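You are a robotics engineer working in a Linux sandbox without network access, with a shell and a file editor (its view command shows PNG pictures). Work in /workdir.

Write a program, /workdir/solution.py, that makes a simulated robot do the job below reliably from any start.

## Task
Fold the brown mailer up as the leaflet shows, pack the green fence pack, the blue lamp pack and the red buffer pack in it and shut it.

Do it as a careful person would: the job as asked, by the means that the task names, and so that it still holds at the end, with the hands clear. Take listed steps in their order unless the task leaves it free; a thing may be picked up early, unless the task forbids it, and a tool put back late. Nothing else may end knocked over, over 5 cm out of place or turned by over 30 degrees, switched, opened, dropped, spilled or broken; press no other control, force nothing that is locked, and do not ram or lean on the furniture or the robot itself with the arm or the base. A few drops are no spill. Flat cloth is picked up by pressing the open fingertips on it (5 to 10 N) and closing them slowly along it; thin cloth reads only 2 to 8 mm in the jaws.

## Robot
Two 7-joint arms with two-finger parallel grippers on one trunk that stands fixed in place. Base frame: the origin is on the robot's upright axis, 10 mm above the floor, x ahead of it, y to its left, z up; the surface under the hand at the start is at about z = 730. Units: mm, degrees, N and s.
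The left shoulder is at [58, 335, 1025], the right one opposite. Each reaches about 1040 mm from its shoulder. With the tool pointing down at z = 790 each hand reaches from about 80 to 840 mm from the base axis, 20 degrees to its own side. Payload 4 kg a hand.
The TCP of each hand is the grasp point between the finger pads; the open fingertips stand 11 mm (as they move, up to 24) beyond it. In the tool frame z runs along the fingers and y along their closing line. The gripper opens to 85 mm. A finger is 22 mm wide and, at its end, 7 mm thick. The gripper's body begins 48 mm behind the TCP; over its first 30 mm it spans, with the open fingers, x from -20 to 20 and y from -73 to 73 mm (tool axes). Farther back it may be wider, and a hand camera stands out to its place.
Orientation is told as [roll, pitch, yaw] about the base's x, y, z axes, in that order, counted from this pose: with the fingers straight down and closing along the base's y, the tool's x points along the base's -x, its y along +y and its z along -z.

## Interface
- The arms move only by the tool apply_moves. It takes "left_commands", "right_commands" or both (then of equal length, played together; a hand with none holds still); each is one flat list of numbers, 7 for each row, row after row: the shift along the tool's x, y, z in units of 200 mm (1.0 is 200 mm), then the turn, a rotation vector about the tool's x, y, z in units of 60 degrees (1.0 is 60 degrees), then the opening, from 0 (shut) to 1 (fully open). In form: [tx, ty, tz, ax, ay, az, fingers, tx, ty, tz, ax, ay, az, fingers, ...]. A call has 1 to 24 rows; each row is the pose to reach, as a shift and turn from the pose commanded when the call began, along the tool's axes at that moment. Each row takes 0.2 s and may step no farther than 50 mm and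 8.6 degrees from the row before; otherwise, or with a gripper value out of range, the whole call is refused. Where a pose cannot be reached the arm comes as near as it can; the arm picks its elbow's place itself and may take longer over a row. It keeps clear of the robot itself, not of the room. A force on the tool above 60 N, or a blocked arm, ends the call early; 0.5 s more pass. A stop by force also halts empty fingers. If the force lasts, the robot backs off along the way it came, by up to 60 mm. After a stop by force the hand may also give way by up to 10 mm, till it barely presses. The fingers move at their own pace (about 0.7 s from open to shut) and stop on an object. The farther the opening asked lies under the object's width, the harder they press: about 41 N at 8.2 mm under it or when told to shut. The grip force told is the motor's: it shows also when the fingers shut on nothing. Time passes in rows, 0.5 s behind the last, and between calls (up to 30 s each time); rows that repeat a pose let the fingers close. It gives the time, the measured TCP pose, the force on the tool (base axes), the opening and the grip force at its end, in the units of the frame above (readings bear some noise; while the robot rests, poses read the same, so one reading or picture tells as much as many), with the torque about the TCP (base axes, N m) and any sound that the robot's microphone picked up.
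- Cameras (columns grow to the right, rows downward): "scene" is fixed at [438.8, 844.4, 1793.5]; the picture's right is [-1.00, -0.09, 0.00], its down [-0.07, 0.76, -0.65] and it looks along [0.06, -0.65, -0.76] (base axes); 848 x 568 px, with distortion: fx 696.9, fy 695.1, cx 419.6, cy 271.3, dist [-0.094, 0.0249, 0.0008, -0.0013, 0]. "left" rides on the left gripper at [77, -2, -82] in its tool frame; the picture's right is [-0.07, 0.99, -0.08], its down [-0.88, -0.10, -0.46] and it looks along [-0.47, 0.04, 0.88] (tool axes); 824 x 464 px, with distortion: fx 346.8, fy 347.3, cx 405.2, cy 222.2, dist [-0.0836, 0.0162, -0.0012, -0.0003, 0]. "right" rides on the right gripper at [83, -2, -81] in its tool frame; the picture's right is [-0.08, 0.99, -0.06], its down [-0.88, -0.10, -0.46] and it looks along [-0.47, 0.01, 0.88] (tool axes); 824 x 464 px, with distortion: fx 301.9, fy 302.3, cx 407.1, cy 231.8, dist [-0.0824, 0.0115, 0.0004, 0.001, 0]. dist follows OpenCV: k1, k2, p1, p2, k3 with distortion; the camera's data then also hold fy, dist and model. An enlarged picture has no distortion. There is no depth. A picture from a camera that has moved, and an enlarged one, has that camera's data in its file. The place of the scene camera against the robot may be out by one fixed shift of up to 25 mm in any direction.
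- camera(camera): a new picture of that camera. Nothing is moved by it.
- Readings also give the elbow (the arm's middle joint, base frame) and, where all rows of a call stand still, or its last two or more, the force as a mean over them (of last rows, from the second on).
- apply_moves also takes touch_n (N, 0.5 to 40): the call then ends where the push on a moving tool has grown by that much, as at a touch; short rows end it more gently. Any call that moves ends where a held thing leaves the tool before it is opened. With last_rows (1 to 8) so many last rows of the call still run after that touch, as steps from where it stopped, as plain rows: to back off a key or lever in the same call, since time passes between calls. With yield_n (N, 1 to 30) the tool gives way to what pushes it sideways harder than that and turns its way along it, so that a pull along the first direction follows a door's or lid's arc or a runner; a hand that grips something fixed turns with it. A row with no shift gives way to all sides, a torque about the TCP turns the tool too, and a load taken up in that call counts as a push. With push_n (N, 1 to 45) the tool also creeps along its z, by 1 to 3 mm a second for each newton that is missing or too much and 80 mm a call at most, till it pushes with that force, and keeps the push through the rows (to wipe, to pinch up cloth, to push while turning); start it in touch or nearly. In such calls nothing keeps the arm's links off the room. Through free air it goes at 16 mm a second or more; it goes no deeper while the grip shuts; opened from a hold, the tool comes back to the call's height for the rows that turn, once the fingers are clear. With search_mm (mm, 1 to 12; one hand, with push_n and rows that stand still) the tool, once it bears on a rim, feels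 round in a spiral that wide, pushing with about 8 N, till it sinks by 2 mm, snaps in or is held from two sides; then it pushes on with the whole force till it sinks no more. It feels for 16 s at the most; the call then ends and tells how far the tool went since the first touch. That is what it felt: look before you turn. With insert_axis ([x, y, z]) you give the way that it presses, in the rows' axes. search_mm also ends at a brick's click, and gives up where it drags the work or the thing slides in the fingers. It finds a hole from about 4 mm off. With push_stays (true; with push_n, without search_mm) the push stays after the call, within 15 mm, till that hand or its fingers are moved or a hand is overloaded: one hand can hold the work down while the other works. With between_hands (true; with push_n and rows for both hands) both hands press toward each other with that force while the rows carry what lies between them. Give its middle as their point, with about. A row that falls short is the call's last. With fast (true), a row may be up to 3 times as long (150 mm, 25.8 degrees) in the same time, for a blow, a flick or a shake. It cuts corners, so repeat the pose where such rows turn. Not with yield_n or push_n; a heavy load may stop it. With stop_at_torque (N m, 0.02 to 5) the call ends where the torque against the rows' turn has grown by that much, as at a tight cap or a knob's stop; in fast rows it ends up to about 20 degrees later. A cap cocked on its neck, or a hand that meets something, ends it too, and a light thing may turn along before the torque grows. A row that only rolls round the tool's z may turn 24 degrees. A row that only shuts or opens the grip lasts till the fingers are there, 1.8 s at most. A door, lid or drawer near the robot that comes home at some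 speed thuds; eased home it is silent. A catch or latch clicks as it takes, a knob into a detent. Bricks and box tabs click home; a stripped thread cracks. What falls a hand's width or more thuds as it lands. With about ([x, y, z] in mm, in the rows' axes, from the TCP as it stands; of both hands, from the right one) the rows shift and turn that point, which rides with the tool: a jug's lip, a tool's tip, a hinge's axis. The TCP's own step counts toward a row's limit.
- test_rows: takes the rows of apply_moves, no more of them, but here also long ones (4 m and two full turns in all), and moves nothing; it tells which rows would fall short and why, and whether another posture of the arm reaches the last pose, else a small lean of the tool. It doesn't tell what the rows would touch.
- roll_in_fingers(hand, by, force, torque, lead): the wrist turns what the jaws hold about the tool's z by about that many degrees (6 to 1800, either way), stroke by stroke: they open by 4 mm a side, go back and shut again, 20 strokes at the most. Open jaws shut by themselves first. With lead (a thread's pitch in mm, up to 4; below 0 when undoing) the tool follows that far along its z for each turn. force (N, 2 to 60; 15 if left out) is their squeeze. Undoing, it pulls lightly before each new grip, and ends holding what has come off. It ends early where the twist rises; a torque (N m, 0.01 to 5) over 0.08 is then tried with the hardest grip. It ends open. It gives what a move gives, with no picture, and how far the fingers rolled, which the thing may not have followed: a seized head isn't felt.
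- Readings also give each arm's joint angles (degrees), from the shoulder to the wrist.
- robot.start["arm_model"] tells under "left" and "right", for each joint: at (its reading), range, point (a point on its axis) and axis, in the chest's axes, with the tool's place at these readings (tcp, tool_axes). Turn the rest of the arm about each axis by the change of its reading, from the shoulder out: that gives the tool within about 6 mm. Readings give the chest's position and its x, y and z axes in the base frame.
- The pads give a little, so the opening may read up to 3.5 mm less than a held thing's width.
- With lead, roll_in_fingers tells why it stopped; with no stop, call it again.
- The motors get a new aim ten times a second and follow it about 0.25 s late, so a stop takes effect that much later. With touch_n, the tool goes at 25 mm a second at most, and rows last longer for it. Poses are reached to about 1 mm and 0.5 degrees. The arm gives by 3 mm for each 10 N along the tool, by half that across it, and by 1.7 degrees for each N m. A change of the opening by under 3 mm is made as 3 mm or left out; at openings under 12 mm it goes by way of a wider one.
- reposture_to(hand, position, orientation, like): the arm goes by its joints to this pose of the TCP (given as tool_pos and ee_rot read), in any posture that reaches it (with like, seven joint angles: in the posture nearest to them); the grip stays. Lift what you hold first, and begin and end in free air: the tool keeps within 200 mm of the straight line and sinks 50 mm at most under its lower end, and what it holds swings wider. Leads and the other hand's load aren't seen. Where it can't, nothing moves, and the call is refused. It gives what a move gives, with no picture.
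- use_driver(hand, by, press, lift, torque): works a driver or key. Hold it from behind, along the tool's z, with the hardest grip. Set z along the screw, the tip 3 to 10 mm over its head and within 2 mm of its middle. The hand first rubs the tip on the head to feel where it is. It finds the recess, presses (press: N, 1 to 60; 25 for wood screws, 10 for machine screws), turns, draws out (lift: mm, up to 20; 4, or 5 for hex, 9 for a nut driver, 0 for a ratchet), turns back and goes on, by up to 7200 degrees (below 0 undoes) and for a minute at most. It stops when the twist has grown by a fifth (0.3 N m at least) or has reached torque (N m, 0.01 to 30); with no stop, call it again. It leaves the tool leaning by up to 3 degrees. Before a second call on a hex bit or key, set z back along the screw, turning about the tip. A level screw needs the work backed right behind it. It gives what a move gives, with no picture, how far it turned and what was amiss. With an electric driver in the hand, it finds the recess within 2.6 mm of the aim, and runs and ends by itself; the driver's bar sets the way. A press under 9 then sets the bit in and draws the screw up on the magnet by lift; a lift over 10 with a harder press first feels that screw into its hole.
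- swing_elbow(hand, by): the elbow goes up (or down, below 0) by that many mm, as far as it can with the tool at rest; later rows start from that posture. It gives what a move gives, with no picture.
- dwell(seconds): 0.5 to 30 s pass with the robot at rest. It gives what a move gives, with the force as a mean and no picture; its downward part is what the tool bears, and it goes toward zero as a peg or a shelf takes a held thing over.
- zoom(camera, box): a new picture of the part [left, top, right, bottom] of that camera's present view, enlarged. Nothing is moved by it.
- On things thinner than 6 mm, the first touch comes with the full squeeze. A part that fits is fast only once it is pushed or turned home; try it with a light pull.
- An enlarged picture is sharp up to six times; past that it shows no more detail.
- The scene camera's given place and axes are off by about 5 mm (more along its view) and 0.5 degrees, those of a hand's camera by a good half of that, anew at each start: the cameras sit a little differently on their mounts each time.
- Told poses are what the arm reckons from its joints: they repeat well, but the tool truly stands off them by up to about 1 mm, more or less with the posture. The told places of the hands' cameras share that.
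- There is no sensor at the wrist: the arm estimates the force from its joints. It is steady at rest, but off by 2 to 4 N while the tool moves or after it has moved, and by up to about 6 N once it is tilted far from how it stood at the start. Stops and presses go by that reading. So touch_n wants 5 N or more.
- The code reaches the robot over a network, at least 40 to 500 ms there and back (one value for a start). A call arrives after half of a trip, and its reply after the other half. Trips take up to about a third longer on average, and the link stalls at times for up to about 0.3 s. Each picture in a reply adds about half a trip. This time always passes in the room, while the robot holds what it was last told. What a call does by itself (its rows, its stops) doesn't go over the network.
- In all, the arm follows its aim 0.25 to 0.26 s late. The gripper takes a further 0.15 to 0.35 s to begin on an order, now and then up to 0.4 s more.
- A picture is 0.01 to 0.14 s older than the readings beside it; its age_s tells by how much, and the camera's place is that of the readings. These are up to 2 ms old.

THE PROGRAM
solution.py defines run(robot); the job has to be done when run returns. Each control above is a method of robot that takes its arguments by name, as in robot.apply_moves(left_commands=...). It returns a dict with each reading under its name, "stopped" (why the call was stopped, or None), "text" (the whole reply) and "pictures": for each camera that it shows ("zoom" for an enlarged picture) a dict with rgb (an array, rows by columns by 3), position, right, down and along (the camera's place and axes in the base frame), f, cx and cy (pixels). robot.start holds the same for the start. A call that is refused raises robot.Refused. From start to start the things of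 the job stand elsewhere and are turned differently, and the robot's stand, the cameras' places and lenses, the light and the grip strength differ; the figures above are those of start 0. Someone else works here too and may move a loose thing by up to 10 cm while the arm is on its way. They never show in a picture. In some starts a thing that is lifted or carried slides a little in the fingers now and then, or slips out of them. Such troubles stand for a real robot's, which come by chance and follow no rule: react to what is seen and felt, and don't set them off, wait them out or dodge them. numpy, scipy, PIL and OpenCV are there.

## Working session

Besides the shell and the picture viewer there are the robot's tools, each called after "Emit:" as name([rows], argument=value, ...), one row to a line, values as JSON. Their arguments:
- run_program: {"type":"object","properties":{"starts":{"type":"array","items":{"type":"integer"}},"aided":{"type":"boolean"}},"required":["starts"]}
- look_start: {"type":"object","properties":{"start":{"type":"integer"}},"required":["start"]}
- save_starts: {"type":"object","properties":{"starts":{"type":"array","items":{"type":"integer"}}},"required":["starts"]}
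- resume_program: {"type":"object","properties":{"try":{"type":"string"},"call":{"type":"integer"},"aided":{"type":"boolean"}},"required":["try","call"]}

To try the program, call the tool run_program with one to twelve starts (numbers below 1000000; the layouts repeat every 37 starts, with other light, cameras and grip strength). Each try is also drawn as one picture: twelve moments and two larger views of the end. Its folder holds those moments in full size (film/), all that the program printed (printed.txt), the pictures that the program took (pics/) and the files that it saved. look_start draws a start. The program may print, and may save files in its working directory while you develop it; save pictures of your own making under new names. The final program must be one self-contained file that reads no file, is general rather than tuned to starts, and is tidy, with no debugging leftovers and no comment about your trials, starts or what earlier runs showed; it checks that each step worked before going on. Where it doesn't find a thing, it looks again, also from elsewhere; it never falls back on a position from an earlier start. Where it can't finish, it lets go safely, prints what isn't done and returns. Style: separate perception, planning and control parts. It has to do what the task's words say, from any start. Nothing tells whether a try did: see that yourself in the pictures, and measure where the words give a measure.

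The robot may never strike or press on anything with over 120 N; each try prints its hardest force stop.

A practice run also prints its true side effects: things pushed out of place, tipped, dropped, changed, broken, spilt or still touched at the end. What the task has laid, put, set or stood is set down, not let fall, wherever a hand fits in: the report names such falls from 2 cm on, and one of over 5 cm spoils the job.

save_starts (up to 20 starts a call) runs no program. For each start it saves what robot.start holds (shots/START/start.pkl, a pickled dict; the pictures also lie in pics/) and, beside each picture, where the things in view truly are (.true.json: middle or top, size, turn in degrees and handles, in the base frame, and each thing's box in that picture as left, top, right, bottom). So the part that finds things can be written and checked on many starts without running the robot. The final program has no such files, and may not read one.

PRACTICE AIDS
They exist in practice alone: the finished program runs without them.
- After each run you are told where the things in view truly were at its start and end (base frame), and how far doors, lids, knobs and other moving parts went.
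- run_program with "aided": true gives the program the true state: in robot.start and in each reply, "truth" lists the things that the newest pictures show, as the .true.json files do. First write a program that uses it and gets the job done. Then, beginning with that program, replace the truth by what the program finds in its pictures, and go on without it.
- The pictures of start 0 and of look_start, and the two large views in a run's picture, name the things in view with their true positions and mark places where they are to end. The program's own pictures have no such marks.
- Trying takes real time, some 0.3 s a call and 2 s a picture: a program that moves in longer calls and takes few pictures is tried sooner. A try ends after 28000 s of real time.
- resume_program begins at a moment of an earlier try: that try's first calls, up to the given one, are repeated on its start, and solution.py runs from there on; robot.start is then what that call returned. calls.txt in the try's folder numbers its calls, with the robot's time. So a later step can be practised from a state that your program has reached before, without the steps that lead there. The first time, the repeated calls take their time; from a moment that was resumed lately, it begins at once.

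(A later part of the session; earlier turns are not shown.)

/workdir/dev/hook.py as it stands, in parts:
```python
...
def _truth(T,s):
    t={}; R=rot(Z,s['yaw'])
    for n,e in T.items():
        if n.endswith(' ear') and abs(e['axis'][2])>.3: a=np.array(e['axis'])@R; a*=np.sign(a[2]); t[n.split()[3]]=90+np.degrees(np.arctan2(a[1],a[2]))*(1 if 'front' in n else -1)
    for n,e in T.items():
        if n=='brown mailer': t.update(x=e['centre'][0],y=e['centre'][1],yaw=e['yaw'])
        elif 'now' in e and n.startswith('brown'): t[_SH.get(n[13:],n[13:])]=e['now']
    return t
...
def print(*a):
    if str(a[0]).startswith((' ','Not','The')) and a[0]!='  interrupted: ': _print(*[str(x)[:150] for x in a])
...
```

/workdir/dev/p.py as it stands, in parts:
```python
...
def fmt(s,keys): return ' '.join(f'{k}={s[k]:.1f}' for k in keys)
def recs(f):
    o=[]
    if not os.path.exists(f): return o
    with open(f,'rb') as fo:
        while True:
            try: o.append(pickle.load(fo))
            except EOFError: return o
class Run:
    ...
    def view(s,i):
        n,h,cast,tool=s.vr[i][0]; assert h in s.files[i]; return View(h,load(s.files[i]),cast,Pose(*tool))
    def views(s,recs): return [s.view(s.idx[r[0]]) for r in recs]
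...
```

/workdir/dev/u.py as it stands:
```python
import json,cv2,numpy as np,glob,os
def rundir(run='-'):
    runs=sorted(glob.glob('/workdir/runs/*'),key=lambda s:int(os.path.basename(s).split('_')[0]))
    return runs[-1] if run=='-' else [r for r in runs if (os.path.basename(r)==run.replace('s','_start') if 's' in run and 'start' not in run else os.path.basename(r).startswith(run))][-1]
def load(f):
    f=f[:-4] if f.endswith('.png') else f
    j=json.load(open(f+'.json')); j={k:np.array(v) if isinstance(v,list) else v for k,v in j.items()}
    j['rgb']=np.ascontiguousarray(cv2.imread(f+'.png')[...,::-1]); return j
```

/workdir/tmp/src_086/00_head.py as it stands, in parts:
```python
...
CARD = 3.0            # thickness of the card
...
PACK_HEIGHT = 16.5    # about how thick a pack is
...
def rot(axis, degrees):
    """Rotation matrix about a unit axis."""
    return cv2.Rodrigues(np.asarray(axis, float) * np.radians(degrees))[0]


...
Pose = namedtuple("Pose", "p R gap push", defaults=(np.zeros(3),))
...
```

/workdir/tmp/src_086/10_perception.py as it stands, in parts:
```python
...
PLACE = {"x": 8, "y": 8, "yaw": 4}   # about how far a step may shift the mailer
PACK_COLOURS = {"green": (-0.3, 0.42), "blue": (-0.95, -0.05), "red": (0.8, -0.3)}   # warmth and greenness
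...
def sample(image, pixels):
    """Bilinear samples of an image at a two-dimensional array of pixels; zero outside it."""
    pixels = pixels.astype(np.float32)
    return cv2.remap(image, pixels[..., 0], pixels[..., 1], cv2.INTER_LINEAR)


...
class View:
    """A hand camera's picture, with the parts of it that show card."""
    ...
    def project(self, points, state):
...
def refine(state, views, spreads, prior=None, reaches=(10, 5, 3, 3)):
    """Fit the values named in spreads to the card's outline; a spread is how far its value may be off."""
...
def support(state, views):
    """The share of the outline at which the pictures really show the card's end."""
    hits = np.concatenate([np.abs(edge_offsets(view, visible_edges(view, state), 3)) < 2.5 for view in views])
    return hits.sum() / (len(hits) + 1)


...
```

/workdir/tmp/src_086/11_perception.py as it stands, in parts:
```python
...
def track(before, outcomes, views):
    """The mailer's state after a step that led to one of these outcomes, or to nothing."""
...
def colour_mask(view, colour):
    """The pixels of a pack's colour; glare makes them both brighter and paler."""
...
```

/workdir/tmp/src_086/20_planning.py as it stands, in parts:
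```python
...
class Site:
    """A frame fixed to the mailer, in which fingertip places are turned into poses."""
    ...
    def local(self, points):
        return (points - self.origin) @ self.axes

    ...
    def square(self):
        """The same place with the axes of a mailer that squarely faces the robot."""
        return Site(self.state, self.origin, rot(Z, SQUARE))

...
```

```bash
cd /workdir && sed -n 1,185p src/20_planning.py; cat src/30_control.py; cat dev/p.py dev/v.py
```

```text
# ======================================================================================
# Planning
# ======================================================================================

# One stretch of a plan.  paths: the poses that the hands go through together, by side.  pace: the
# longest step of a row.  wait: seconds to stay at the end.  holds: (side, least, most), the opening
# that a hand must then read.  touch: the force that ends it early.  anchors: whether the rest of the
# plan is shifted by as much as the hand ends off its last pose.  insists: whether the hand is urged
# on till it really is at the height of its last pose.
Move = namedtuple("Move", "paths pace wait holds touch anchors insists", defaults=(45, 0, None, None, False, False))

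CREASE_SETS = 10      # seconds for which a fold is held, so that it springs back less
STANDS = 82           # a side wall whose tabs are loose springs back to well under this
PACK_GRIP = 5         # height of the fingertips over the underside of a pack that they hold
ON_WALL = 4           # a pack whose middle lies farther than this outside a side wall is down on the table
TUCKED = 66           # a lid stays farther shut than this only with its tuck flap behind the front wall


# ---- Frames and poses ----------------------------------------------------------------

def facing(camera, fingers=-Z):
    """Tool axes with the fingers along one direction and the hand camera toward another."""
    z = unit(fingers)
    x = unit(camera - z * (camera @ z))
    return np.stack([x, np.cross(z, x), z], 1)


def inward(k, tilt):
    """A hand that points in from its own side, tilt off the vertical, with its jaws along v."""
    return rot(V, k * tilt) @ facing(-k * U)


def sweep(start, end, step):
    """Evenly spaced values from start to end, at most a step apart."""
    return np.linspace(start, end, int(np.ceil(abs(end - start) / step)) + 1)


class Site:
    """A frame fixed to the mailer, in which fingertip places are turned into poses."""

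    def __init__(self, state, origin=None, axes=None):
        self.state, self.L, self.W, self.H = state, state["L"], state["W"], state["H"]
        self.origin = np.array([state["x"], state["y"], state["z"]]) if origin is None else origin
        self.axes = rot(Z, state["yaw"]) if axes is None else axes

    def changed(self, **values):
        return Site({**self.state, **values})

    def turned(self, turn, about, lift=0.0):
        return Site(self.state, self.world(about - turn @ about) + lift * Z, self.axes @ turn)

    def world(self, points):
        return self.origin + np.asarray(points, float) @ self.axes.T

    def local(self, points):
        return (points - self.origin) @ self.axes

    def pose(self, tip, turn, gap=0.0, push=np.zeros(3)):
        axes = self.axes @ turn
        return Pose(self.world(tip) - axes[:, 2] * tip_length(gap), axes, gap, self.axes @ push)

    def square(self):
        """The same place with the axes of a mailer that squarely faces the robot."""
        return Site(self.state, self.origin, rot(Z, SQUARE))

    def beside(self, k, turn, gap=0.0, v=-40):
        """A place outside the standing lid's reach, where a hand is free to turn."""
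        return self.pose(self.local(self.square().world([k * (self.L / 2 + 125), v, 215])), turn, gap)


def backed(pose, distance, gap=None):
    """The pose drawn back along its fingers, bearing on nothing."""
    return Pose(pose.p - distance * pose.R[:, 2], pose.R, pose.gap if gap is None else gap)


def raised(pose, height, gap=None):
    """The pose lifted, bearing on nothing."""
    return Pose(pose.p + height * Z, pose.R, pose.gap if gap is None else gap)


def lookout(state, k, number=0):
    """A pose from which a hand sees the mailer (0 to 3), the table beside it (4 to 6) or the tray from above (7 to 9).

    Each step begins and ends at number 0.
    """
    camera, turn = [([k * 260, 10, 370], inward(k, 60)),
                    ([k * 230, -90, 400], rot(U, 15) @ inward(k, 50)),
                    ([k * 150, 130, 330], rot(U, 5) @ facing(V)),
                    ([k * 130, 40, 290], inward(k, 35)),
                    ([k * 370, -20, 380], inward(k, 28)),
                    ([k * 300, 50, 430], inward(k, 35)),
                    ([k * 460, -40, 400], inward(k, 35)),
                    ([k * 160, -35, 300], inward(k, 20)),
                    ([k * 50, -35, 300], inward(k, 20)),
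                    ([k * -50, -35, 300], inward(k, 15))][number]
    square = Site(state).square()
    return Pose(square.world(camera) - square.axes @ turn @ CAMERA, square.axes @ turn, OPEN)


def lid_side(state):
    """The side of the robot toward which the lid lies."""
    return 1 if cos(state["yaw"]) < 0 else -1


def swivels(state, most=16):
    """Turns about the vertical that ease the reach of a hand beside a mailer that lies askew."""
    return sweep(0, np.clip(SQUARE - state["yaw"], -most, most), 8)


# ---- Touches and holds ---------------------------------------------------------------

def press(k, pose):
    """Come down on a spot and bear on it with the pose's push."""
    return [Move({k: [raised(pose, 12)]}), Move({k: [raised(pose, 0), pose]}, pace=4)]


def feel_for(k, pose):
    """Come down till the fingertips meet a surface that is expected at this pose, and go on from where it really is."""
    return Move({k: [raised(pose, -12), pose]}, pace=2, touch=6, anchors=True)


def let_up(k, pose):
    """Take the load off a pressing hand before it lifts, so that the card stays where it is."""
    return [Move({k: [raised(pose, 0), raised(pose, 4)]}, pace=4), Move({k: [raised(pose, 25)]})]


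def pinch(k, pose, gap, least, most, anchors=False):
    """Bring the open jaws down astride an upright piece of card and shut them on it."""
    return [Move({k: [backed(pose, 0, gap)]}, pace=20),
            Move({k: [raised(pose, 0)]}, holds=(k, least, most), anchors=anchors)]


def let_go(k, pose, gap, distance):
    """Ease off, open the jaws and draw back along the fingers."""
    return [Move({k: [raised(pose, 0)]}, pace=4), Move({k: [raised(pose, 0, gap)]}),
            Move({k: [backed(pose, distance, gap)]}, pace=25)]


def flap_hold(m, k):
    """Both fingertips on a flat side wall, with the hand leaning out of the lid's way."""
    askew = m.state["yaw"] - SQUARE
    tip = [k * (m.L / 2 + m.H - 10 + 40 * abs(sin(askew))), 0, CARD + 11 * sin(50)]
    return m.pose(tip, rot(Z, -askew) @ inward(k, 50), OPEN, -25 * Z)


def front_grip(m, k, u=0.0):
    """The jaws astride the standing front wall."""
    angle, radius = m.state["front"], m.H - 38
    return m.pose([u, -m.W / 2 - radius * cos(angle), 1.5 + radius * sin(angle)], rot(U, 90 - angle) @ inward(k, 0))


def take_front(m, k, u=0.0):
    grip = front_grip(m, k, u)
    return [Move({k: [m.beside(k, inward(k, 20), 40, -90), backed(grip, 70, 40)]})] + pinch(k, grip, 40, 1.5, 5)


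def leave_front(m, k, u=0.0):
    return let_go(k, front_grip(m, k, u), 40, 70) + [Move({k: [m.beside(k, inward(k, 20), 40, -90)]})]


def wall_grip(m, k):
    """The jaws astride a finished side wall, holding the tray down."""
    return m.pose([k * (m.L / 2 - 3.5), -25, m.H - 32], rot(U, 22) @ facing(-V), 0, -15 * Z)


def take_wall(m, k):
    grip = wall_grip(m, k)
    return ([Move({k: [m.beside(k, rot(U, 22) @ facing(-V), 30), backed(grip, 70, 30)]})]
            + pinch(k, grip, 30, 6, 14) + [Move({k: [grip]}, pace=4)])


def leave_wall(m, k):
    return let_go(k, wall_grip(m, k), 30, 70) + [Move({k: [m.beside(k, rot(U, 22) @ facing(-V), 30)]})]


def bear_on_wall(m, k):
    """Hold the tray down from outside by a side wall's top, out of the lid's way; and the way to let go."""
    tilt = rot(V, k * 50)
    hold = m.pose(np.array([k * (m.L / 2 - 2), 10, m.H + CARD]) + tilt @ U * k * 15, tilt @ facing(-V), 30, -25 * Z)
    aside = m.beside(k, tilt @ facing(-V), 30)
    return [Move({k: [aside, backed(raised(hold, 12), 40)]})] + press(k, hold), let_up(k, hold) + [Move({k: [aside]})]


# ---- Front and back wall -------------------------------------------------------------


# ======================================================================================
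# Control
# ======================================================================================

UPRIGHT = np.diag([-1.0, 1.0, -1.0])   # tool axes at zero roll, pitch and yaw
LET_GO = "held thing left"             # also told when bare fingertips merely lift off a surface


class Trouble(Exception):
    """A step cannot go on as planned."""


class Arms:
    """Plays plans on the robot and keeps track of what each hand was last told."""

    def __init__(self, robot):
        self.robot, self.reply, self.heard = robot, robot.start, ""
        self.models = {k: ArmModel(robot.start, k) for k in SIDES}
        self.aims = {k: self.pose(k) for k in SIDES}
        self.casts, self.grasped_at, self.working = {}, {}, SIDES[0]

    def reading(self, k, name):
        return np.array(self.reply[f"{HAND[k]}_{name}"], float)

    def pose(self, k):
        axes = Rotation.from_euler("xyz", self.reading(k, "ee_rot"), degrees=True).as_matrix() @ UPRIGHT
        return Pose(self.reading(k, "tool_pos"), axes, float(np.clip(self.reading(k, "width"), 0, OPEN)))

    def call(self, control, **arguments):
        try:
            self.reply = getattr(self.robot, control)(**arguments)
        except self.robot.Refused as refusal:
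            raise Trouble(f"the robot refused: {refusal}") from None
        self.heard += str(self.reply.get("heard") or "")

    def view(self, k):
        picture = self.robot.camera(camera=HAND[k])["pictures"][HAND[k]]
        if k not in self.casts:
            self.casts[k] = colour_cast(picture["rgb"])
        return View(HAND[k], picture, self.casts[k], self.pose(k))

    def send(self, rows, **options):
        """One call of rows; gives why it was stopped, if it was."""
        for k, poses in rows.items():
            aim = self.aims[k]
            options[f"{HAND[k]}_commands"] = [float(number) for pose in poses for number in (
                *(pose.p - aim.p) @ aim.R / 200, *turn_of(aim.R.T @ pose.R) / 60, np.clip(pose.gap / OPEN, 0, 1))]
        self.call("apply_moves", **options)
        self.aims.update({k: poses[-1] for k, poses in rows.items()})
        wanted, stopped = dict(self.aims), self.reply["stopped"]
        short = [k for k in rows if f"{HAND[k]} hand out of reach" in self.reply["text"]]
        for k in SIDES if stopped else short:
            self.aims[k] = self.pose(k)._replace(gap=wanted[k].gap)
        for k in short:
            if np.linalg.norm(wanted[k].p - self.aims[k].p) > 25 or np.abs(wanted[k].R - self.aims[k].R).max() > 0.15:
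                raise Trouble(f"the {HAND[k]} hand fell short")
        if stopped and len(rows) == 1 and (LET_GO in stopped or "touch_n" in options):
            # A stop leaves both arms slack where they are, so the idle one has to take up its hold again.
            for k in set(SIDES) - set(rows):
                if np.linalg.norm(wanted[k].p - self.aims[k].p) > 2:
                    self.follow({k: [wanted[k]]})
        return stopped

    def follow(self, paths, pace=45, touch=None):
        """Move through the poses; gives whether a touch ended that early."""
        rows, first = fill_rows(self.aims, paths, pace, 8), 0
        for _ in range(40):
            part = {k: poses[first:first + 24] for k, poses in rows.items()}
            if not all(part.values()):
                return False
            stopped = self.send(part, **({"touch_n": touch} if touch else {}))
            if not stopped:
                first += 24
            elif LET_GO in stopped:
                first += int(re.search(r"row (\d+)|$", stopped).group(1) or 1) - 1
            elif touch:
                return True
            else:
                raise Trouble(stopped)
        raise Trouble("the arms keep stopping")

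    def play(self, plan):
        """Carry out a plan's moves; raises Trouble where a grip is lost or something is in the way."""
        shifts, tightened = {k: np.zeros(3) for k in SIDES}, {}
        self.heard, self.grasped_at = "", {}
        for move in plan:
            joints = {k: self.reading(k, "joint angles") for k in SIDES}
            paths = {k: [Pose(pose.p + shifts[k] + self.models[k].give(joints[k], pose.push), pose.R,
                              tightened.get((k, pose.gap), pose.gap)) for pose in path]
                     for k, path in move.paths.items()}
            self.working = next(iter(paths))
            touched = self.follow(paths, move.pace, move.touch)
            if move.anchors:
                shifts.update({k: self.pose(k).p - path[-1].p for k, path in move.paths.items()})
            elif touched:
                raise Trouble("something is in the way")
            for k in paths if move.insists else ():
                self.insist(k, paths[k][-1])
            if move.holds:
                k = move.holds[0]
                tightened[k, move.paths.get(k, [self.aims[k]])[-1].gap] = self.tighten(*move.holds)
            if move.wait:
                self.call("dwell", seconds=move.wait)

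    def insist(self, k, pose):
        """Urge a hand down bit by bit till it is as low as the pose, then take the strain off."""
        for _ in range(14):
            if self.pose(k).p[2] > pose.p[2] + 1:
                self.follow({k: [raised(self.aims[k], -1.2)]})
        self.follow({k: [pose]})

    def holds(self, k, least, most, force=4):
        return least <= self.reading(k, "width") <= most and self.reading(k, "grip_force") > force

    def tighten(self, k, least, most):
        """Close the jaws bit by bit till they hold something this wide; gives the opening that this takes."""
        while not self.holds(k, least, most, force=14):
            if self.aims[k].gap < least:
                raise Trouble(f"the {HAND[k]} hand does not hold what it should")
            self.follow({k: [raised(self.aims[k], 0, self.aims[k].gap - 3.1)]})
        self.grasped_at.setdefault(k, self.aims[k])
        return self.aims[k].gap

    def take_posture(self, k, pose, joints):
        orientation = Rotation.from_matrix(pose.R @ UPRIGHT).as_euler("xyz", degrees=True)
        self.call("reposture_to", hand=HAND[k], position=pose.p.tolist(),
                  orientation=orientation.tolist(), like=joints.tolist())
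        self.aims[k] = pose._replace(gap=self.aims[k].gap)

    def prepare(self, plans):
        """Pick the first plan that both arms can follow with ease, else the easiest, and pose the arms for it."""
        options = []
        for plan in plans:
            postures = {k: self.models[k].best_posture([self.aims[k]] + poses_of(plan, k) + [self.aims[k]])
                        for k in SIDES}
            options.append((min(margin for _, margin in postures.values()), plan, postures))
            if options[-1][0] >= 8:
                break
        _, plan, postures = max(options, key=lambda option: option[0])
        for k, (joints, _) in postures.items():
            if np.abs(joints - self.reading(k, "joint angles")).max() > 6:
                self.take_posture(k, self.aims[k], joints)
        return plan

    def go_to(self, poses):
        """Move through free air: straight if the arms can, else by their joints."""
        try:
            self.follow({k: [pose] for k, pose in poses.items()})
        except Trouble:
            for k, pose in poses.items():
                self.take_posture(k, pose, self.models[k].best_posture([pose])[0])
            self.follow({k: [pose] for k, pose in poses.items()})

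    def withdraw(self, widest):
        """Put back what is carried, loosen the grips and draw the hands back, the holding one last."""
        for k in (self.working, -self.working):
            with suppress(Trouble):
                if k in self.grasped_at and self.holds(k, 30, OPEN):
                    here, there = self.aims[k], self.grasped_at[k]._replace(gap=self.aims[k].gap)
                    self.follow({k: [raised(here, 40), raised(there, here.p[2] + 40 - there.p[2])]}, pace=20)
                    self.follow({k: [raised(there, -10)]}, pace=4, touch=6)
                loose = raised(self.pose(k), 0, min(self.pose(k).gap + 12 * self.holds(k, 1, OPEN), widest))
                self.follow({k: [loose] * 4 + [backed(loose, 70), raised(backed(loose, 70), 30)]}, pace=15)
"""offline access to src/ for perception work"""
import sys,glob,pickle,os,json,time
sys.path.insert(0,'/workdir/dev')
import u as _u
from u import load,rundir
exec(''.join(open(f).read() for f in sorted(glob.glob('/workdir/src/*.py'))))
np.set_printoptions(precision=1,suppress=True,linewidth=200)
if 'Pose' not in globals(): Pose=namedtuple('Pose','p R gap')
def toolof(start,h,pic,gap=85):
    s=pickle.load(open(f'/workdir/shots/{start}/start.pkl','rb')); p0=s['pictures'][h]
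    R0=Rotation.from_euler('xyz',s[h+'_ee_rot'],degrees=True).as_matrix()@np.diag([-1.,1,-1]); C0=np.array([p0[k] for k in ('right','down','along')]).T; C=np.array([pic[k] for k in ('right','down','along')]).T
    Q=C@C0.T; return Pose(pic['position']+Q@(np.array(s[h+'_tool_pos'])-p0['position']),Q@R0,gap)
def draw(view,state,scale=1,inner=False):
    I=(view.rgb*(.6+.4*view.clear[...,None])).astype(np.uint8); I=cv2.resize(I,None,fx=scale,fy=scale,interpolation=cv2.INTER_CUBIC)
    if inner:
        for p in visible_edges(view,state,True).pixel: cv2.circle(I,tuple(np.round(((p+.5)*scale-.5)*16).astype(int).tolist()),16,(0,255,255),-1,cv2.LINE_AA,4)
    e=visible_edges(view,state); o=edge_offsets(view,e,3)
    for p,d in zip(e.pixel,o): cv2.circle(I,tuple(np.round(((p+.5)*scale-.5)*16).astype(int).tolist()),18,(0,0,255) if abs(d)<2.5 else (255,0,0),-1,cv2.LINE_AA,4)
    return I
def show(ims,cols=2,f='/workdir/tmp/a.png'):
    ims=list(ims); h=max(i.shape[0] for i in ims); w=max(i.shape[1] for i in ims); ims=[np.pad(i,((0,h-i.shape[0]),(0,w-i.shape[1]),(0,0))) for i in ims]
    ims+=[0*ims[0]]*(-len(ims)%cols); cv2.imwrite(f,np.vstack([np.hstack(ims[i:i+cols]) for i in range(0,len(ims),cols)])[...,::-1])
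def fmt(s,keys): return ' '.join(f'{k}={s[k]:.1f}' for k in keys)
def recs(f):
    o=[]
    if not os.path.exists(f): return o
    with open(f,'rb') as fo:
        while True:
            try: o.append(pickle.load(fo))
            except EOFError: return o
class Run:
    def __init__(s,r):
        s.d=rundir(r); s.vr=recs(s.d+'/views.pkl'); s.obs=recs(s.d+'/obs.pkl'); s.steps=recs(s.d+'/steps.pkl')
        s.files=sorted([f for f in glob.glob(s.d+'/pics/*t.png')],key=lambda f:int(os.path.basename(f).split('_')[0]))[-len(s.vr):]
        s.idx={v[0][0]:i for i,v in enumerate(s.vr)}
    def view(s,i):
        n,h,cast,tool=s.vr[i][0]; assert h in s.files[i]; return View(h,load(s.files[i]),cast,Pose(*tool))
    def views(s,recs): return [s.view(s.idx[r[0]]) for r in recs]
    def tagged(s,tag): return [i for i,v in enumerate(s.vr) if v[1]==tag]
_src=open('/workdir/dev/hook.py').read(); exec(_src[_src.index('_SH='):_src.index('class _Spy')]); exec(_src[_src.index('def _truth'):_src.index('def _trace')])
"""v.py RUN starts...: tray views from above + last view"""
import sys,glob,json,numpy as np
from PIL import Image,ImageDraw
rows=[]
for s in sys.argv[2:]:
    d=f'/workdir/runs/{sys.argv[1]}_start{s}'; fs=[f for f in sorted(glob.glob(d+'/pics/*.png'),key=lambda f:int(f.split('/')[-1].split('_')[0])) if 'scene' not in f][2:]
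    J=[json.load(open(f[:-4]+'.json')) for f in fs]; J=[j.get('camera',j) if isinstance(j.get('camera'),dict) else j for j in J]
    z=np.array([j['position'][2] for j in J]); top=[f for f,a in zip(fs,z) if abs(a-(z[-1]-70))<13 and fs.index(f)>12]
    rows.append((s,top,fs[-1]))
n=max(len(t) for _,t,_ in rows)+1; n=min(n,7); w,h=(1680//n,int(1680//n*464/620))
M=Image.new('RGB',(n*w,h*len(rows)))
for r,(s,top,last) in enumerate(rows):
    for c,f in enumerate(top[-(n-1):]+[last]):
        im=Image.open(f).crop((102,0,722,464)).resize((w,h)); ImageDraw.Draw(im).text((3,3),s+' '+f.split('/')[-1],fill='yellow'); M.paste(im,(c*w,r*h))
M.save('/workdir/tmp/a.png'); print([(s,len(t)) for s,t,_ in rows])
```

```bash
cd /workdir && python3 - <<'E'
from PIL import Image
ims=[Image.open(f'runs/087_start28/pics/{n}.png').convert('RGB') for n in ('428_left','429_right')]
import glob
g=sorted(glob.glob('runs/088_start28/pics/*_left.png'))[-1],sorted(glob.glob('runs/088_start28/pics/*_right.png'))[-1]
print(g)
ims+=[Image.open(x).convert('RGB') for x in g]
o=Image.new('RGB',(824*2,464*2))
for i,m in enumerate(ims): o.paste(m,(824*(i%2),464*(i//2)))
o.save('tmp/a.png')
E
```

```text
('runs/088_start28/pics/469_left.png', 'runs/088_start28/pics/470_right.png')
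```

View /workdir/tmp/a.png

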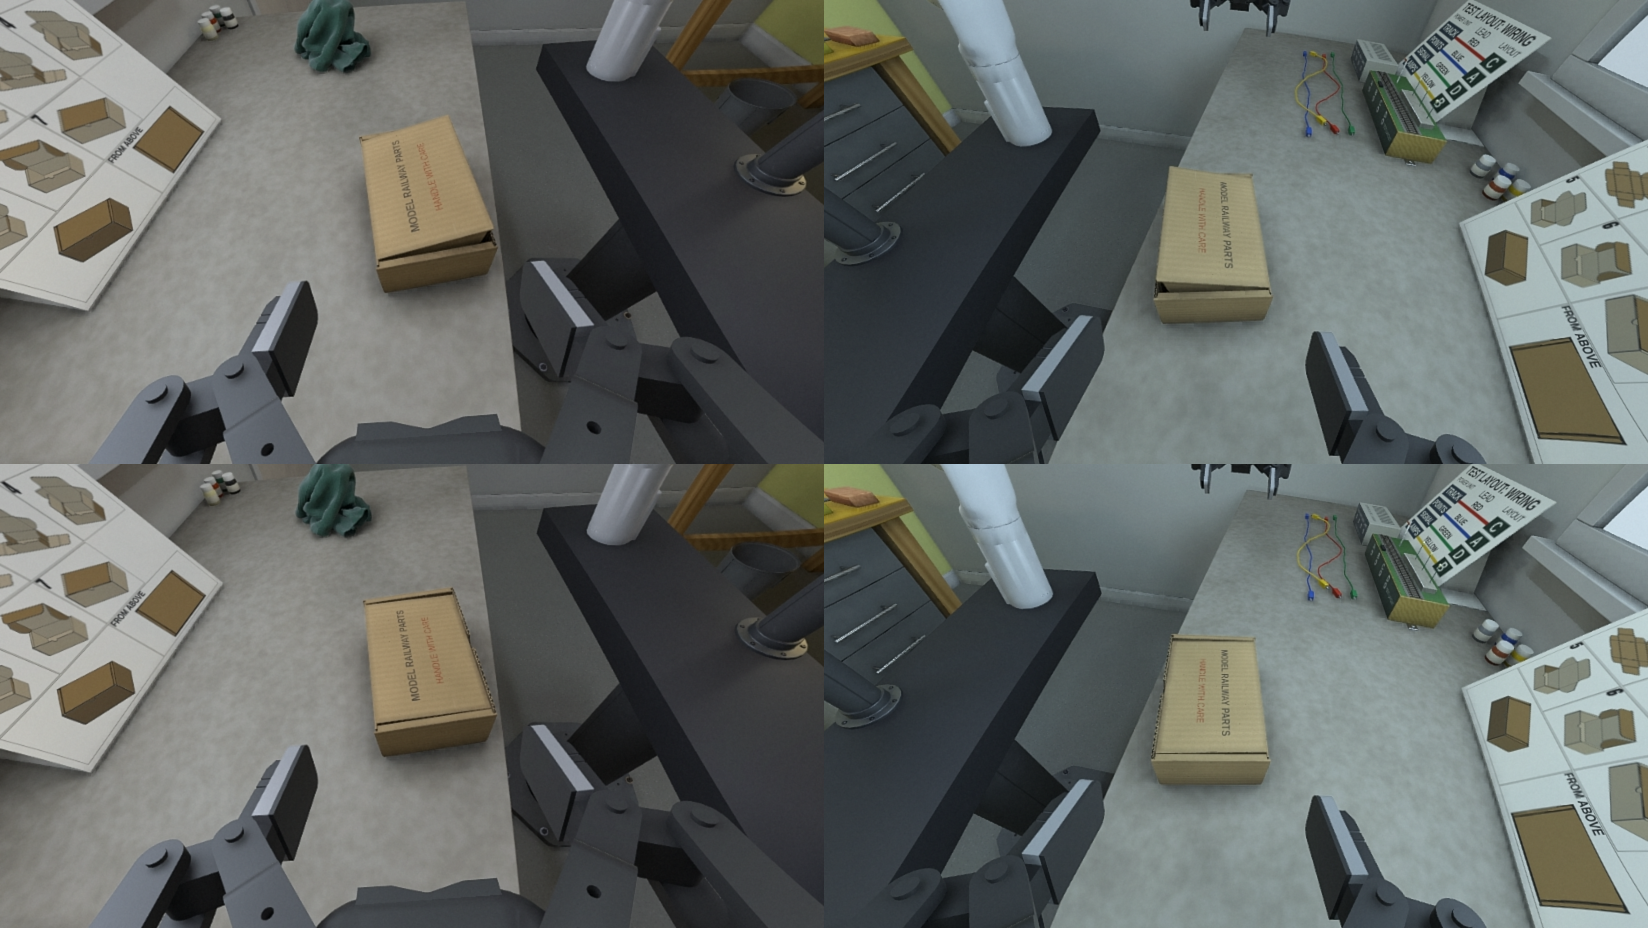

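```bash
cd /workdir && cat > tmp/lid.py <<'E'
exec(open('/workdir/dev/p.py').read())
cases=[]
for d in sorted(glob.glob('runs/*/obs.pkl')):
    n=d.split('/')[1]; 
    if int(n[:3])<55: continue
    o=recs(d)
    for ob in o:
        if ob[0].startswith('18') and ob[3] and 'lid' in (ob[2][0] if ob[2] else {}) and ob[2][0]['lid']==90:
            try:
                R=Run(n[:3]+'s'+n.split('start')[1]); t=_truth(ob[4],ob[5]); cases.append((n,ob[5],R.views(ob[3]),t.get('lid'),ob[1]))
            except Exception as e: print(n,'skip',type(e))
R=Run('088s28'); ob=R.obs[-1]; vs=[]
for rec,f in zip(ob[3],('428_left','429_right')):
    n,h,cast,tool=rec; good=R.views([rec])[0]; pic=load(f'runs/087_start28/pics/{f}.png'); C=np.array([pic[k] for k in ('right','down','along')]).T; Q=C@good.axes.T
    vs.append(View(h,pic,cast,Pose(np.array(pic['position'])+Q@(tool[0]-good.origin),Q@tool[1],85)))
before={**ob[1],'x':510,'y':25,'yaw':-84}
cases.append(('FAIL',track(before,ob[2],vs),vs,79.5,before))
pickle.dump([(n,s,[v.__dict__ for v in vs],t,b) for n,s,vs,t,b in cases],open('tmp/lidcases.pkl','wb'))
for n,s,vs,t,b in cases: print(n,t and round(t),fmt(s,['lid','tuck','back','left wing','right wing']),round(support(s,vs),2))
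E
python3 tmp/lid.py; ls -la tmp/lidcases.pkl
```

```text
059_start7 91 lid=94.5 tuck=90.0 back=90.0 left wing=92.8 right wing=93.1 1.0
060_start2 56 lid=56.9 tuck=48.7 back=90.4 left wing=92.1 right wing=89.0 0.98
060_start2 56 lid=56.8 tuck=48.7 back=90.3 left wing=91.9 right wing=89.2 0.98
060_start2 56 lid=56.9 tuck=48.6 back=90.3 left wing=92.1 right wing=89.4 0.98
060_start2 56 lid=57.5 tuck=48.4 back=90.3 left wing=91.9 right wing=89.6 0.98
061_start2 56 lid=56.9 tuck=47.6 back=90.2 left wing=92.1 right wing=88.9 0.99
061_start2 56 lid=57.1 tuck=48.0 back=90.2 left wing=91.2 right wing=90.6 0.98
061_start2 56 lid=57.2 tuck=47.8 back=90.2 left wing=91.3 right wing=91.0 0.98
061_start2 57 lid=57.9 tuck=47.8 back=90.1 left wing=91.7 right wing=90.1 0.97
062_start2 91 lid=101.8 tuck=90.0 back=90.0 left wing=91.7 right wing=88.8 0.99
063_start0 91 lid=99.0 tuck=90.0 back=89.8 left wing=91.6 right wing=92.6 0.99
063_start4 91 lid=120.0 tuck=88.4 back=89.9 left wing=91.4 right wing=93.6 0.99
063_start5 91 lid=111.4 tuck=90.0 back=89.8 left wing=93.7 right wing=88.2 0.99
063_start6 91 lid=99.0 tuck=90.0 back=89.9 left wing=92.2 right wing=89.6 0.99
064_start10 91 lid=97.4 tuck=90.0 back=90.1 left wing=92.3 right wing=92.5 1.0
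064_start11 91 lid=99.4 tuck=90.0 back=89.9 left wing=91.0 right wing=101.0 1.0
064_start4 42 lid=41.9 tuck=72.1 back=90.8 left wing=99.1 right wing=89.0 0.99
064_start4 67 lid=65.4 tuck=102.4 back=91.8 left wing=100.9 right wing=89.3 0.99
064_start4 65 lid=63.5 tuck=102.8 back=91.9 left wing=101.5 right wing=89.6 0.98
064_start4 48 lid=48.0 tuck=71.7 back=90.9 left wing=102.1 right wing=89.0 0.99
064_start8 91 lid=97.4 tuck=90.0 back=90.2 left wing=91.3 right wing=96.8 1.0
064_start9 91 lid=117.1 tuck=90.0 back=89.8 left wing=90.4 right wing=90.5 1.0
072_start3 91 lid=97.5 tuck=90.0 back=90.0 left wing=92.4 right wing=94.0 1.0
073_start12 91 lid=112.7 tuck=90.0 back=89.9 left wing=95.0 right wing=88.6 1.0
073_start13 91 lid=97.4 tuck=90.0 back=90.2 left wing=91.8 right wing=92.0 1.0
073_start14 91 lid=99.3 tuck=90.0 back=89.9 left wing=92.4 right wing=91.9 1.0
073_start16 91 lid=100.2 tuck=90.0 back=89.9 left wing=98.0 right wing=89.6 1.0
073_start17 91 lid=98.1 tuck=90.0 back=89.7 left wing=92.3 right wing=98.2 1.0
074_start1 None lid=98.3 tuck=90.0 back=89.9 left wing=90.1 right wing=90.9 0.99
074_start15 None lid=99.2 tuck=90.0 back=89.8 left wing=92.2 right wing=94.1 0.99
074_start18 91 lid=108.6 tuck=90.0 back=89.8 left wing=93.2 right wing=86.7 0.99
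074_start2 None lid=114.3 tuck=90.0 back=90.0 left wing=89.1 right wing=91.8 0.99
074_start7 None lid=97.4 tuck=90.0 back=90.3 left wing=91.6 right wing=95.9 0.99
081_start1 91 lid=113.8 tuck=90.0 back=89.8 left wing=88.3 right wing=97.5 0.99
081_start56 91 lid=112.7 tuck=90.0 back=89.7 left wing=90.0 right wing=89.9 0.99
081_start77 91 lid=114.8 tuck=90.0 back=90.1 left wing=89.1 right wing=94.8 1.0
081_start78 91 lid=98.9 tuck=90.0 back=90.1 left wing=89.7 right wing=90.7 1.0
088_start28 None lid=117.4 tuck=90.0 back=90.0 left wing=90.4 right wing=90.8 1.0
FAIL 80 lid=98.0 tuck=90.0 back=89.9 left wing=91.8 right wing=94.0 0.87
-rw-r--r-- 1 agent agent 961879038 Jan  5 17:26 tmp/lidcases.pkl
```

```bash
cd /workdir && cat > tmp/lid2.py <<'E'
exec(open('/workdir/dev/p.py').read())
cases=pickle.load(open('tmp/lidcases.pkl','rb'))
def mk(d): v=View.__new__(View); v.__dict__=d; return v
outs=[{"lid":a,"tuck":180-a} for a in (90,83,76)]+[{"lid":55,"tuck":55}]
for n,s,vs,t,b in cases:
    vs=[mk(d) for d in vs]
    if n[:3] in ('060','061') : continue
    s2=track(b,outs,vs)
    sc=[support(refine({**s,'lid':a,'tuck':180-a},vs,PLACE),vs) for a in (91,89,87,85,83,81,79,77)]
    print(n,t and round(t),fmt(s2,['lid','tuck']),round(support(s2,vs),2),np.round(np.array(sc)*100).astype(int))
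E
python3 tmp/lid2.py
```

```text
059_start7 91 lid=94.5 tuck=90.0 1.0 [100 100  99  99  98  95  93  90]
062_start2 91 lid=101.8 tuck=90.0 0.99 [99 99 99 99 98 94 92 89]
063_start0 91 lid=99.0 tuck=90.0 0.99 [99 99 99 99 97 93 90 88]
063_start4 91 lid=120.0 tuck=88.4 0.99 [99 99 99 99 97 93 91 89]
063_start5 91 lid=111.4 tuck=90.0 0.99 [99 99 99 99 97 93 90 88]
063_start6 91 lid=99.0 tuck=90.0 0.99 [99 99 99 99 97 93 90 87]
064_start10 91 lid=97.4 tuck=90.0 1.0 [100 100 100 100  99  97  93  90]
064_start11 91 lid=99.4 tuck=90.0 1.0 [100 100 100 100 100  97  93  90]
064_start4 42 lid=41.9 tuck=72.1 0.99 [71 72 71 66 66 67 65 62]
064_start4 67 lid=65.3 tuck=102.4 0.99 [79 79 71 74 73 73 73 74]
064_start4 65 lid=63.5 tuck=102.8 0.98 [76 76 68 72 70 69 70 70]
064_start4 48 lid=48.0 tuck=71.7 0.99 [66 63 61 63 61 61 61 61]
064_start8 91 lid=97.4 tuck=90.0 1.0 [100 100 100 100 100  97  95  92]
064_start9 91 lid=117.1 tuck=90.0 1.0 [99 99 99 99 97 93 90 88]
072_start3 91 lid=97.5 tuck=90.0 1.0 [100 100 100 100  99  97  93  91]
073_start12 91 lid=112.7 tuck=90.0 1.0 [100 100 100 100  99  96  93  91]
073_start13 91 lid=97.4 tuck=90.0 1.0 [100 100 100 100 100  98  95  92]
073_start14 91 lid=99.3 tuck=90.0 1.0 [100 100 100 100  99  95  92  90]
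073_start16 91 lid=100.2 tuck=90.0 1.0 [100 100 100 100  99  96  93  91]
073_start17 91 lid=98.1 tuck=90.0 1.0 [100 100 100 100  99  96  93  90]
074_start1 None lid=98.3 tuck=90.0 0.99 [99 99 99 99 96 92 88 86]
074_start15 None lid=99.2 tuck=90.0 0.99 [99 99 99 99 99 96 93 90]
074_start18 91 lid=108.6 tuck=90.0 0.99 [99 99 99 99 97 93 91 89]
074_start2 None lid=114.3 tuck=90.0 0.99 [99 99 99 99 98 95 92 90]
074_start7 None lid=97.4 tuck=90.0 0.99 [99 99 99 99 99 94 91 83]
081_start1 91 lid=113.8 tuck=90.0 0.99 [99 99 99 99 97 92 89 86]
081_start56 91 lid=112.7 tuck=90.0 0.99 [99 99 99 99 98 94 91 89]
081_start77 91 lid=114.8 tuck=90.0 1.0 [100 100 100 100 100  97  94  92]
081_start78 91 lid=98.9 tuck=90.0 1.0 [100 100 100 100  98  95  92  90]
088_start28 None lid=117.4 tuck=90.0 1.0 [100 100 100 100  98  94  91  88]
FAIL 80 lid=78.9 tuck=97.2 0.99 [87 87 87 78 78 92 98 91]
```

```bash
cd /workdir && rm tmp/lidcases.pkl; cat > tmp/off.py <<'E'
exec(open('/workdir/dev/p.py').read())
def ext(colour,state,view,below):
    u, v = np.meshgrid(np.arange(10, state["L"] - 10, 2) - state["L"] / 2, np.arange(4, state["W"] - 4, 2) - state["W"] / 2)
    grid = np.stack([u, v, np.full(u.shape, CARD + (below + 1) * PACK_HEIGHT)], -1)
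    grid = grid @ rot(Z, state["yaw"]).T + [state["x"], state["y"], state["z"]]
    m=sample(colour_mask(view, colour), view.project(grid, state))>0
    return 4*m.sum(), (np.percentile(u[m],[2,98]),np.percentile(v[m],[2,98])) if m.any() else None
for d in sorted(glob.glob('runs/*/obs.pkl')):
    n=d.split('/')[1]
    if int(n[:3]) not in (73,74,81,88): continue
    R=Run(n[:3]+'s'+n.split('start')[1]); o=n[:3]+'s'+n[9:]
    for ob in R.obs:
        if ob[0][:2] in ('12','13','14') and ob[3]:
            i=R.idx[ob[3][0][0]]-1; v=R.view(i); s=ob[5]; m=Site(s); c=m.square().local(v.origin)
            if abs(abs(c[0])-50)>15 or abs(c[2]-300)>15: continue
            b=int(ob[0][:2])-12; col=list(PACK_COLOURS)[b]; a,e=ext(col,s,v,b)
            T=[e_ for k,e_ in R.vr[i][2].items() if col in k and 'pack' in k]
            o+=f" | {a} {e and np.round(e[0]).astype(int)}{e and np.round(e[1]).astype(int)}"+(f" T{m.local(np.array(T[0]['centre']))[0]:.0f}±{max(T[0]['size'])/2:.0f}" if T else '')
    print(o,'L/2=%.0f'%(s['L']/2))
R=Run('088s28')
fs=sorted(glob.glob('runs/087_start28/pics/*t.png'),key=lambda f:int(os.path.basename(f).split('_')[0]))
st=[ob for ob in R.obs if ob[0]=='12a'][-1][5]
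for f in fs:
    pic=load(f); c=Site(st).square().local(np.array(pic['position']))
    if abs(abs(c[0])-50)<25 and abs(c[2]-300)<15:
        h='left' if 'left' in f else 'right'; cast=[r[0][2] for r in R.vr if r[0][1]==h][0]
        print(f,ext('green',st,View(h,pic,cast,Pose(np.zeros(3),np.eye(3),85)),0))
E
python3 tmp/off.py
```

```text
073s12 | 2280 [-58  56][-28  24] T-0±59 | 1632 [-42  44][-24  20] T1±44 | 2276 [-44  32][-24  22] T-4±39 L/2=112
073s13 | 2244 [-52  54][-24  24] T-1±54 | 2288 [-46  48][-24  22] T-1±46 | 2380 [-36  40][-22  22] T-0±39 L/2=98
073s14 | 2944 [-58  58][-30  22] T1±59 | 2340 [-44  48][-30  20] T1±46 | 2176 [-38  38][-24  20] T0±39 L/2=100
073s15 L/2=100
073s16 | 2068 [-54  54][-27  23] T0±55 | 2604 [-50  50][-27  25] T1±50 | 2232 [-36  40][-23  21] T3±40 L/2=106
073s17 | 2440 [-59  55][-31  21] T-0±58 | 2584 [-47  49][-29  21] T1±49 | 2360 [-41  39][-25  21] T-0±42 L/2=103
074s1 | 1764 [-54  56][-26  22] T1±56 | 2060 [-48  50][-26  26] T-0±50 | 2132 [-40  36][-22  22] T-1±40 L/2=100
074s15 | 1960 [-55  51][-24  26] T-1±55 | 1980 [-43  45][-24  22] T1±44 | 2116 [-37  39][-22  20] T1±38 L/2=113
074s18 | 1864 [-54  54][-25  25] T-0±55 | 1884 [-46  44][-23  23] T-0±46 | 2552 [-40  42][-23  23] T1±41 L/2=106
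074s19 | 0 NoneNone T277±58 | 1652 [-18  92][-47   5] T38±58 L/2=106
074s2 | 1864 [-53  57][-27  25] T3±56 | 2088 [-47  43][-25  21] T-3±44 | 1988 [-39  39][-23  23] T1±40 L/2=113
074s7 | 1988 [-55  55][-24  26] T0±56 | 2400 [-49  49][-26  22] T0±50 | 1984 [-39  37][-24  20] T-0±38 L/2=107
081s1 | 1732 [-54  54][-26  24] T0±56 | 2056 [-48  50][-26  24] T0±50 | 2100 [-40  38][-20  22] T1±40 L/2=100
081s56 | 1548 [-54  58][-27  25] T1±58 | 2064 [-48  48][-25  23] T-0±48 | 2156 [-40  36][-21  23] T-0±40 L/2=106
081s77 | 2448 [-57  59][-29  23] T1±60 | 1912 [-43  45][-27  19] T-1±44 | 2544 [-41  41][-27  19] T1±42 L/2=107
081s78 | 2332 [-55  54][-26  24] T-1±56 | 2124 [-46  46][-24  22] T-0±46 | 2604 [-40  44][-24  24] T1±43 L/2=104
088s28 | 2096 [-58  56][-26  25] T-1±58 | 0 NoneNone T-436±50 | 2540 [-48  50][-25  25] T1±50 | 2224 [-40  38][-21  23] T-1±40 L/2=110
runs/087_start28/pics/295_right.png (np.int64(1956), (array([-8.4, 99.6]), array([-25.3,  28.7])))
runs/087_start28/pics/319_left.png (np.int64(740), (array([63. , 99.6]), array([-23.3,  30.7])))
runs/087_start28/pics/343_left.png (np.int64(780), (array([15.1, 99.6]), array([-23.3,  30.7])))
```

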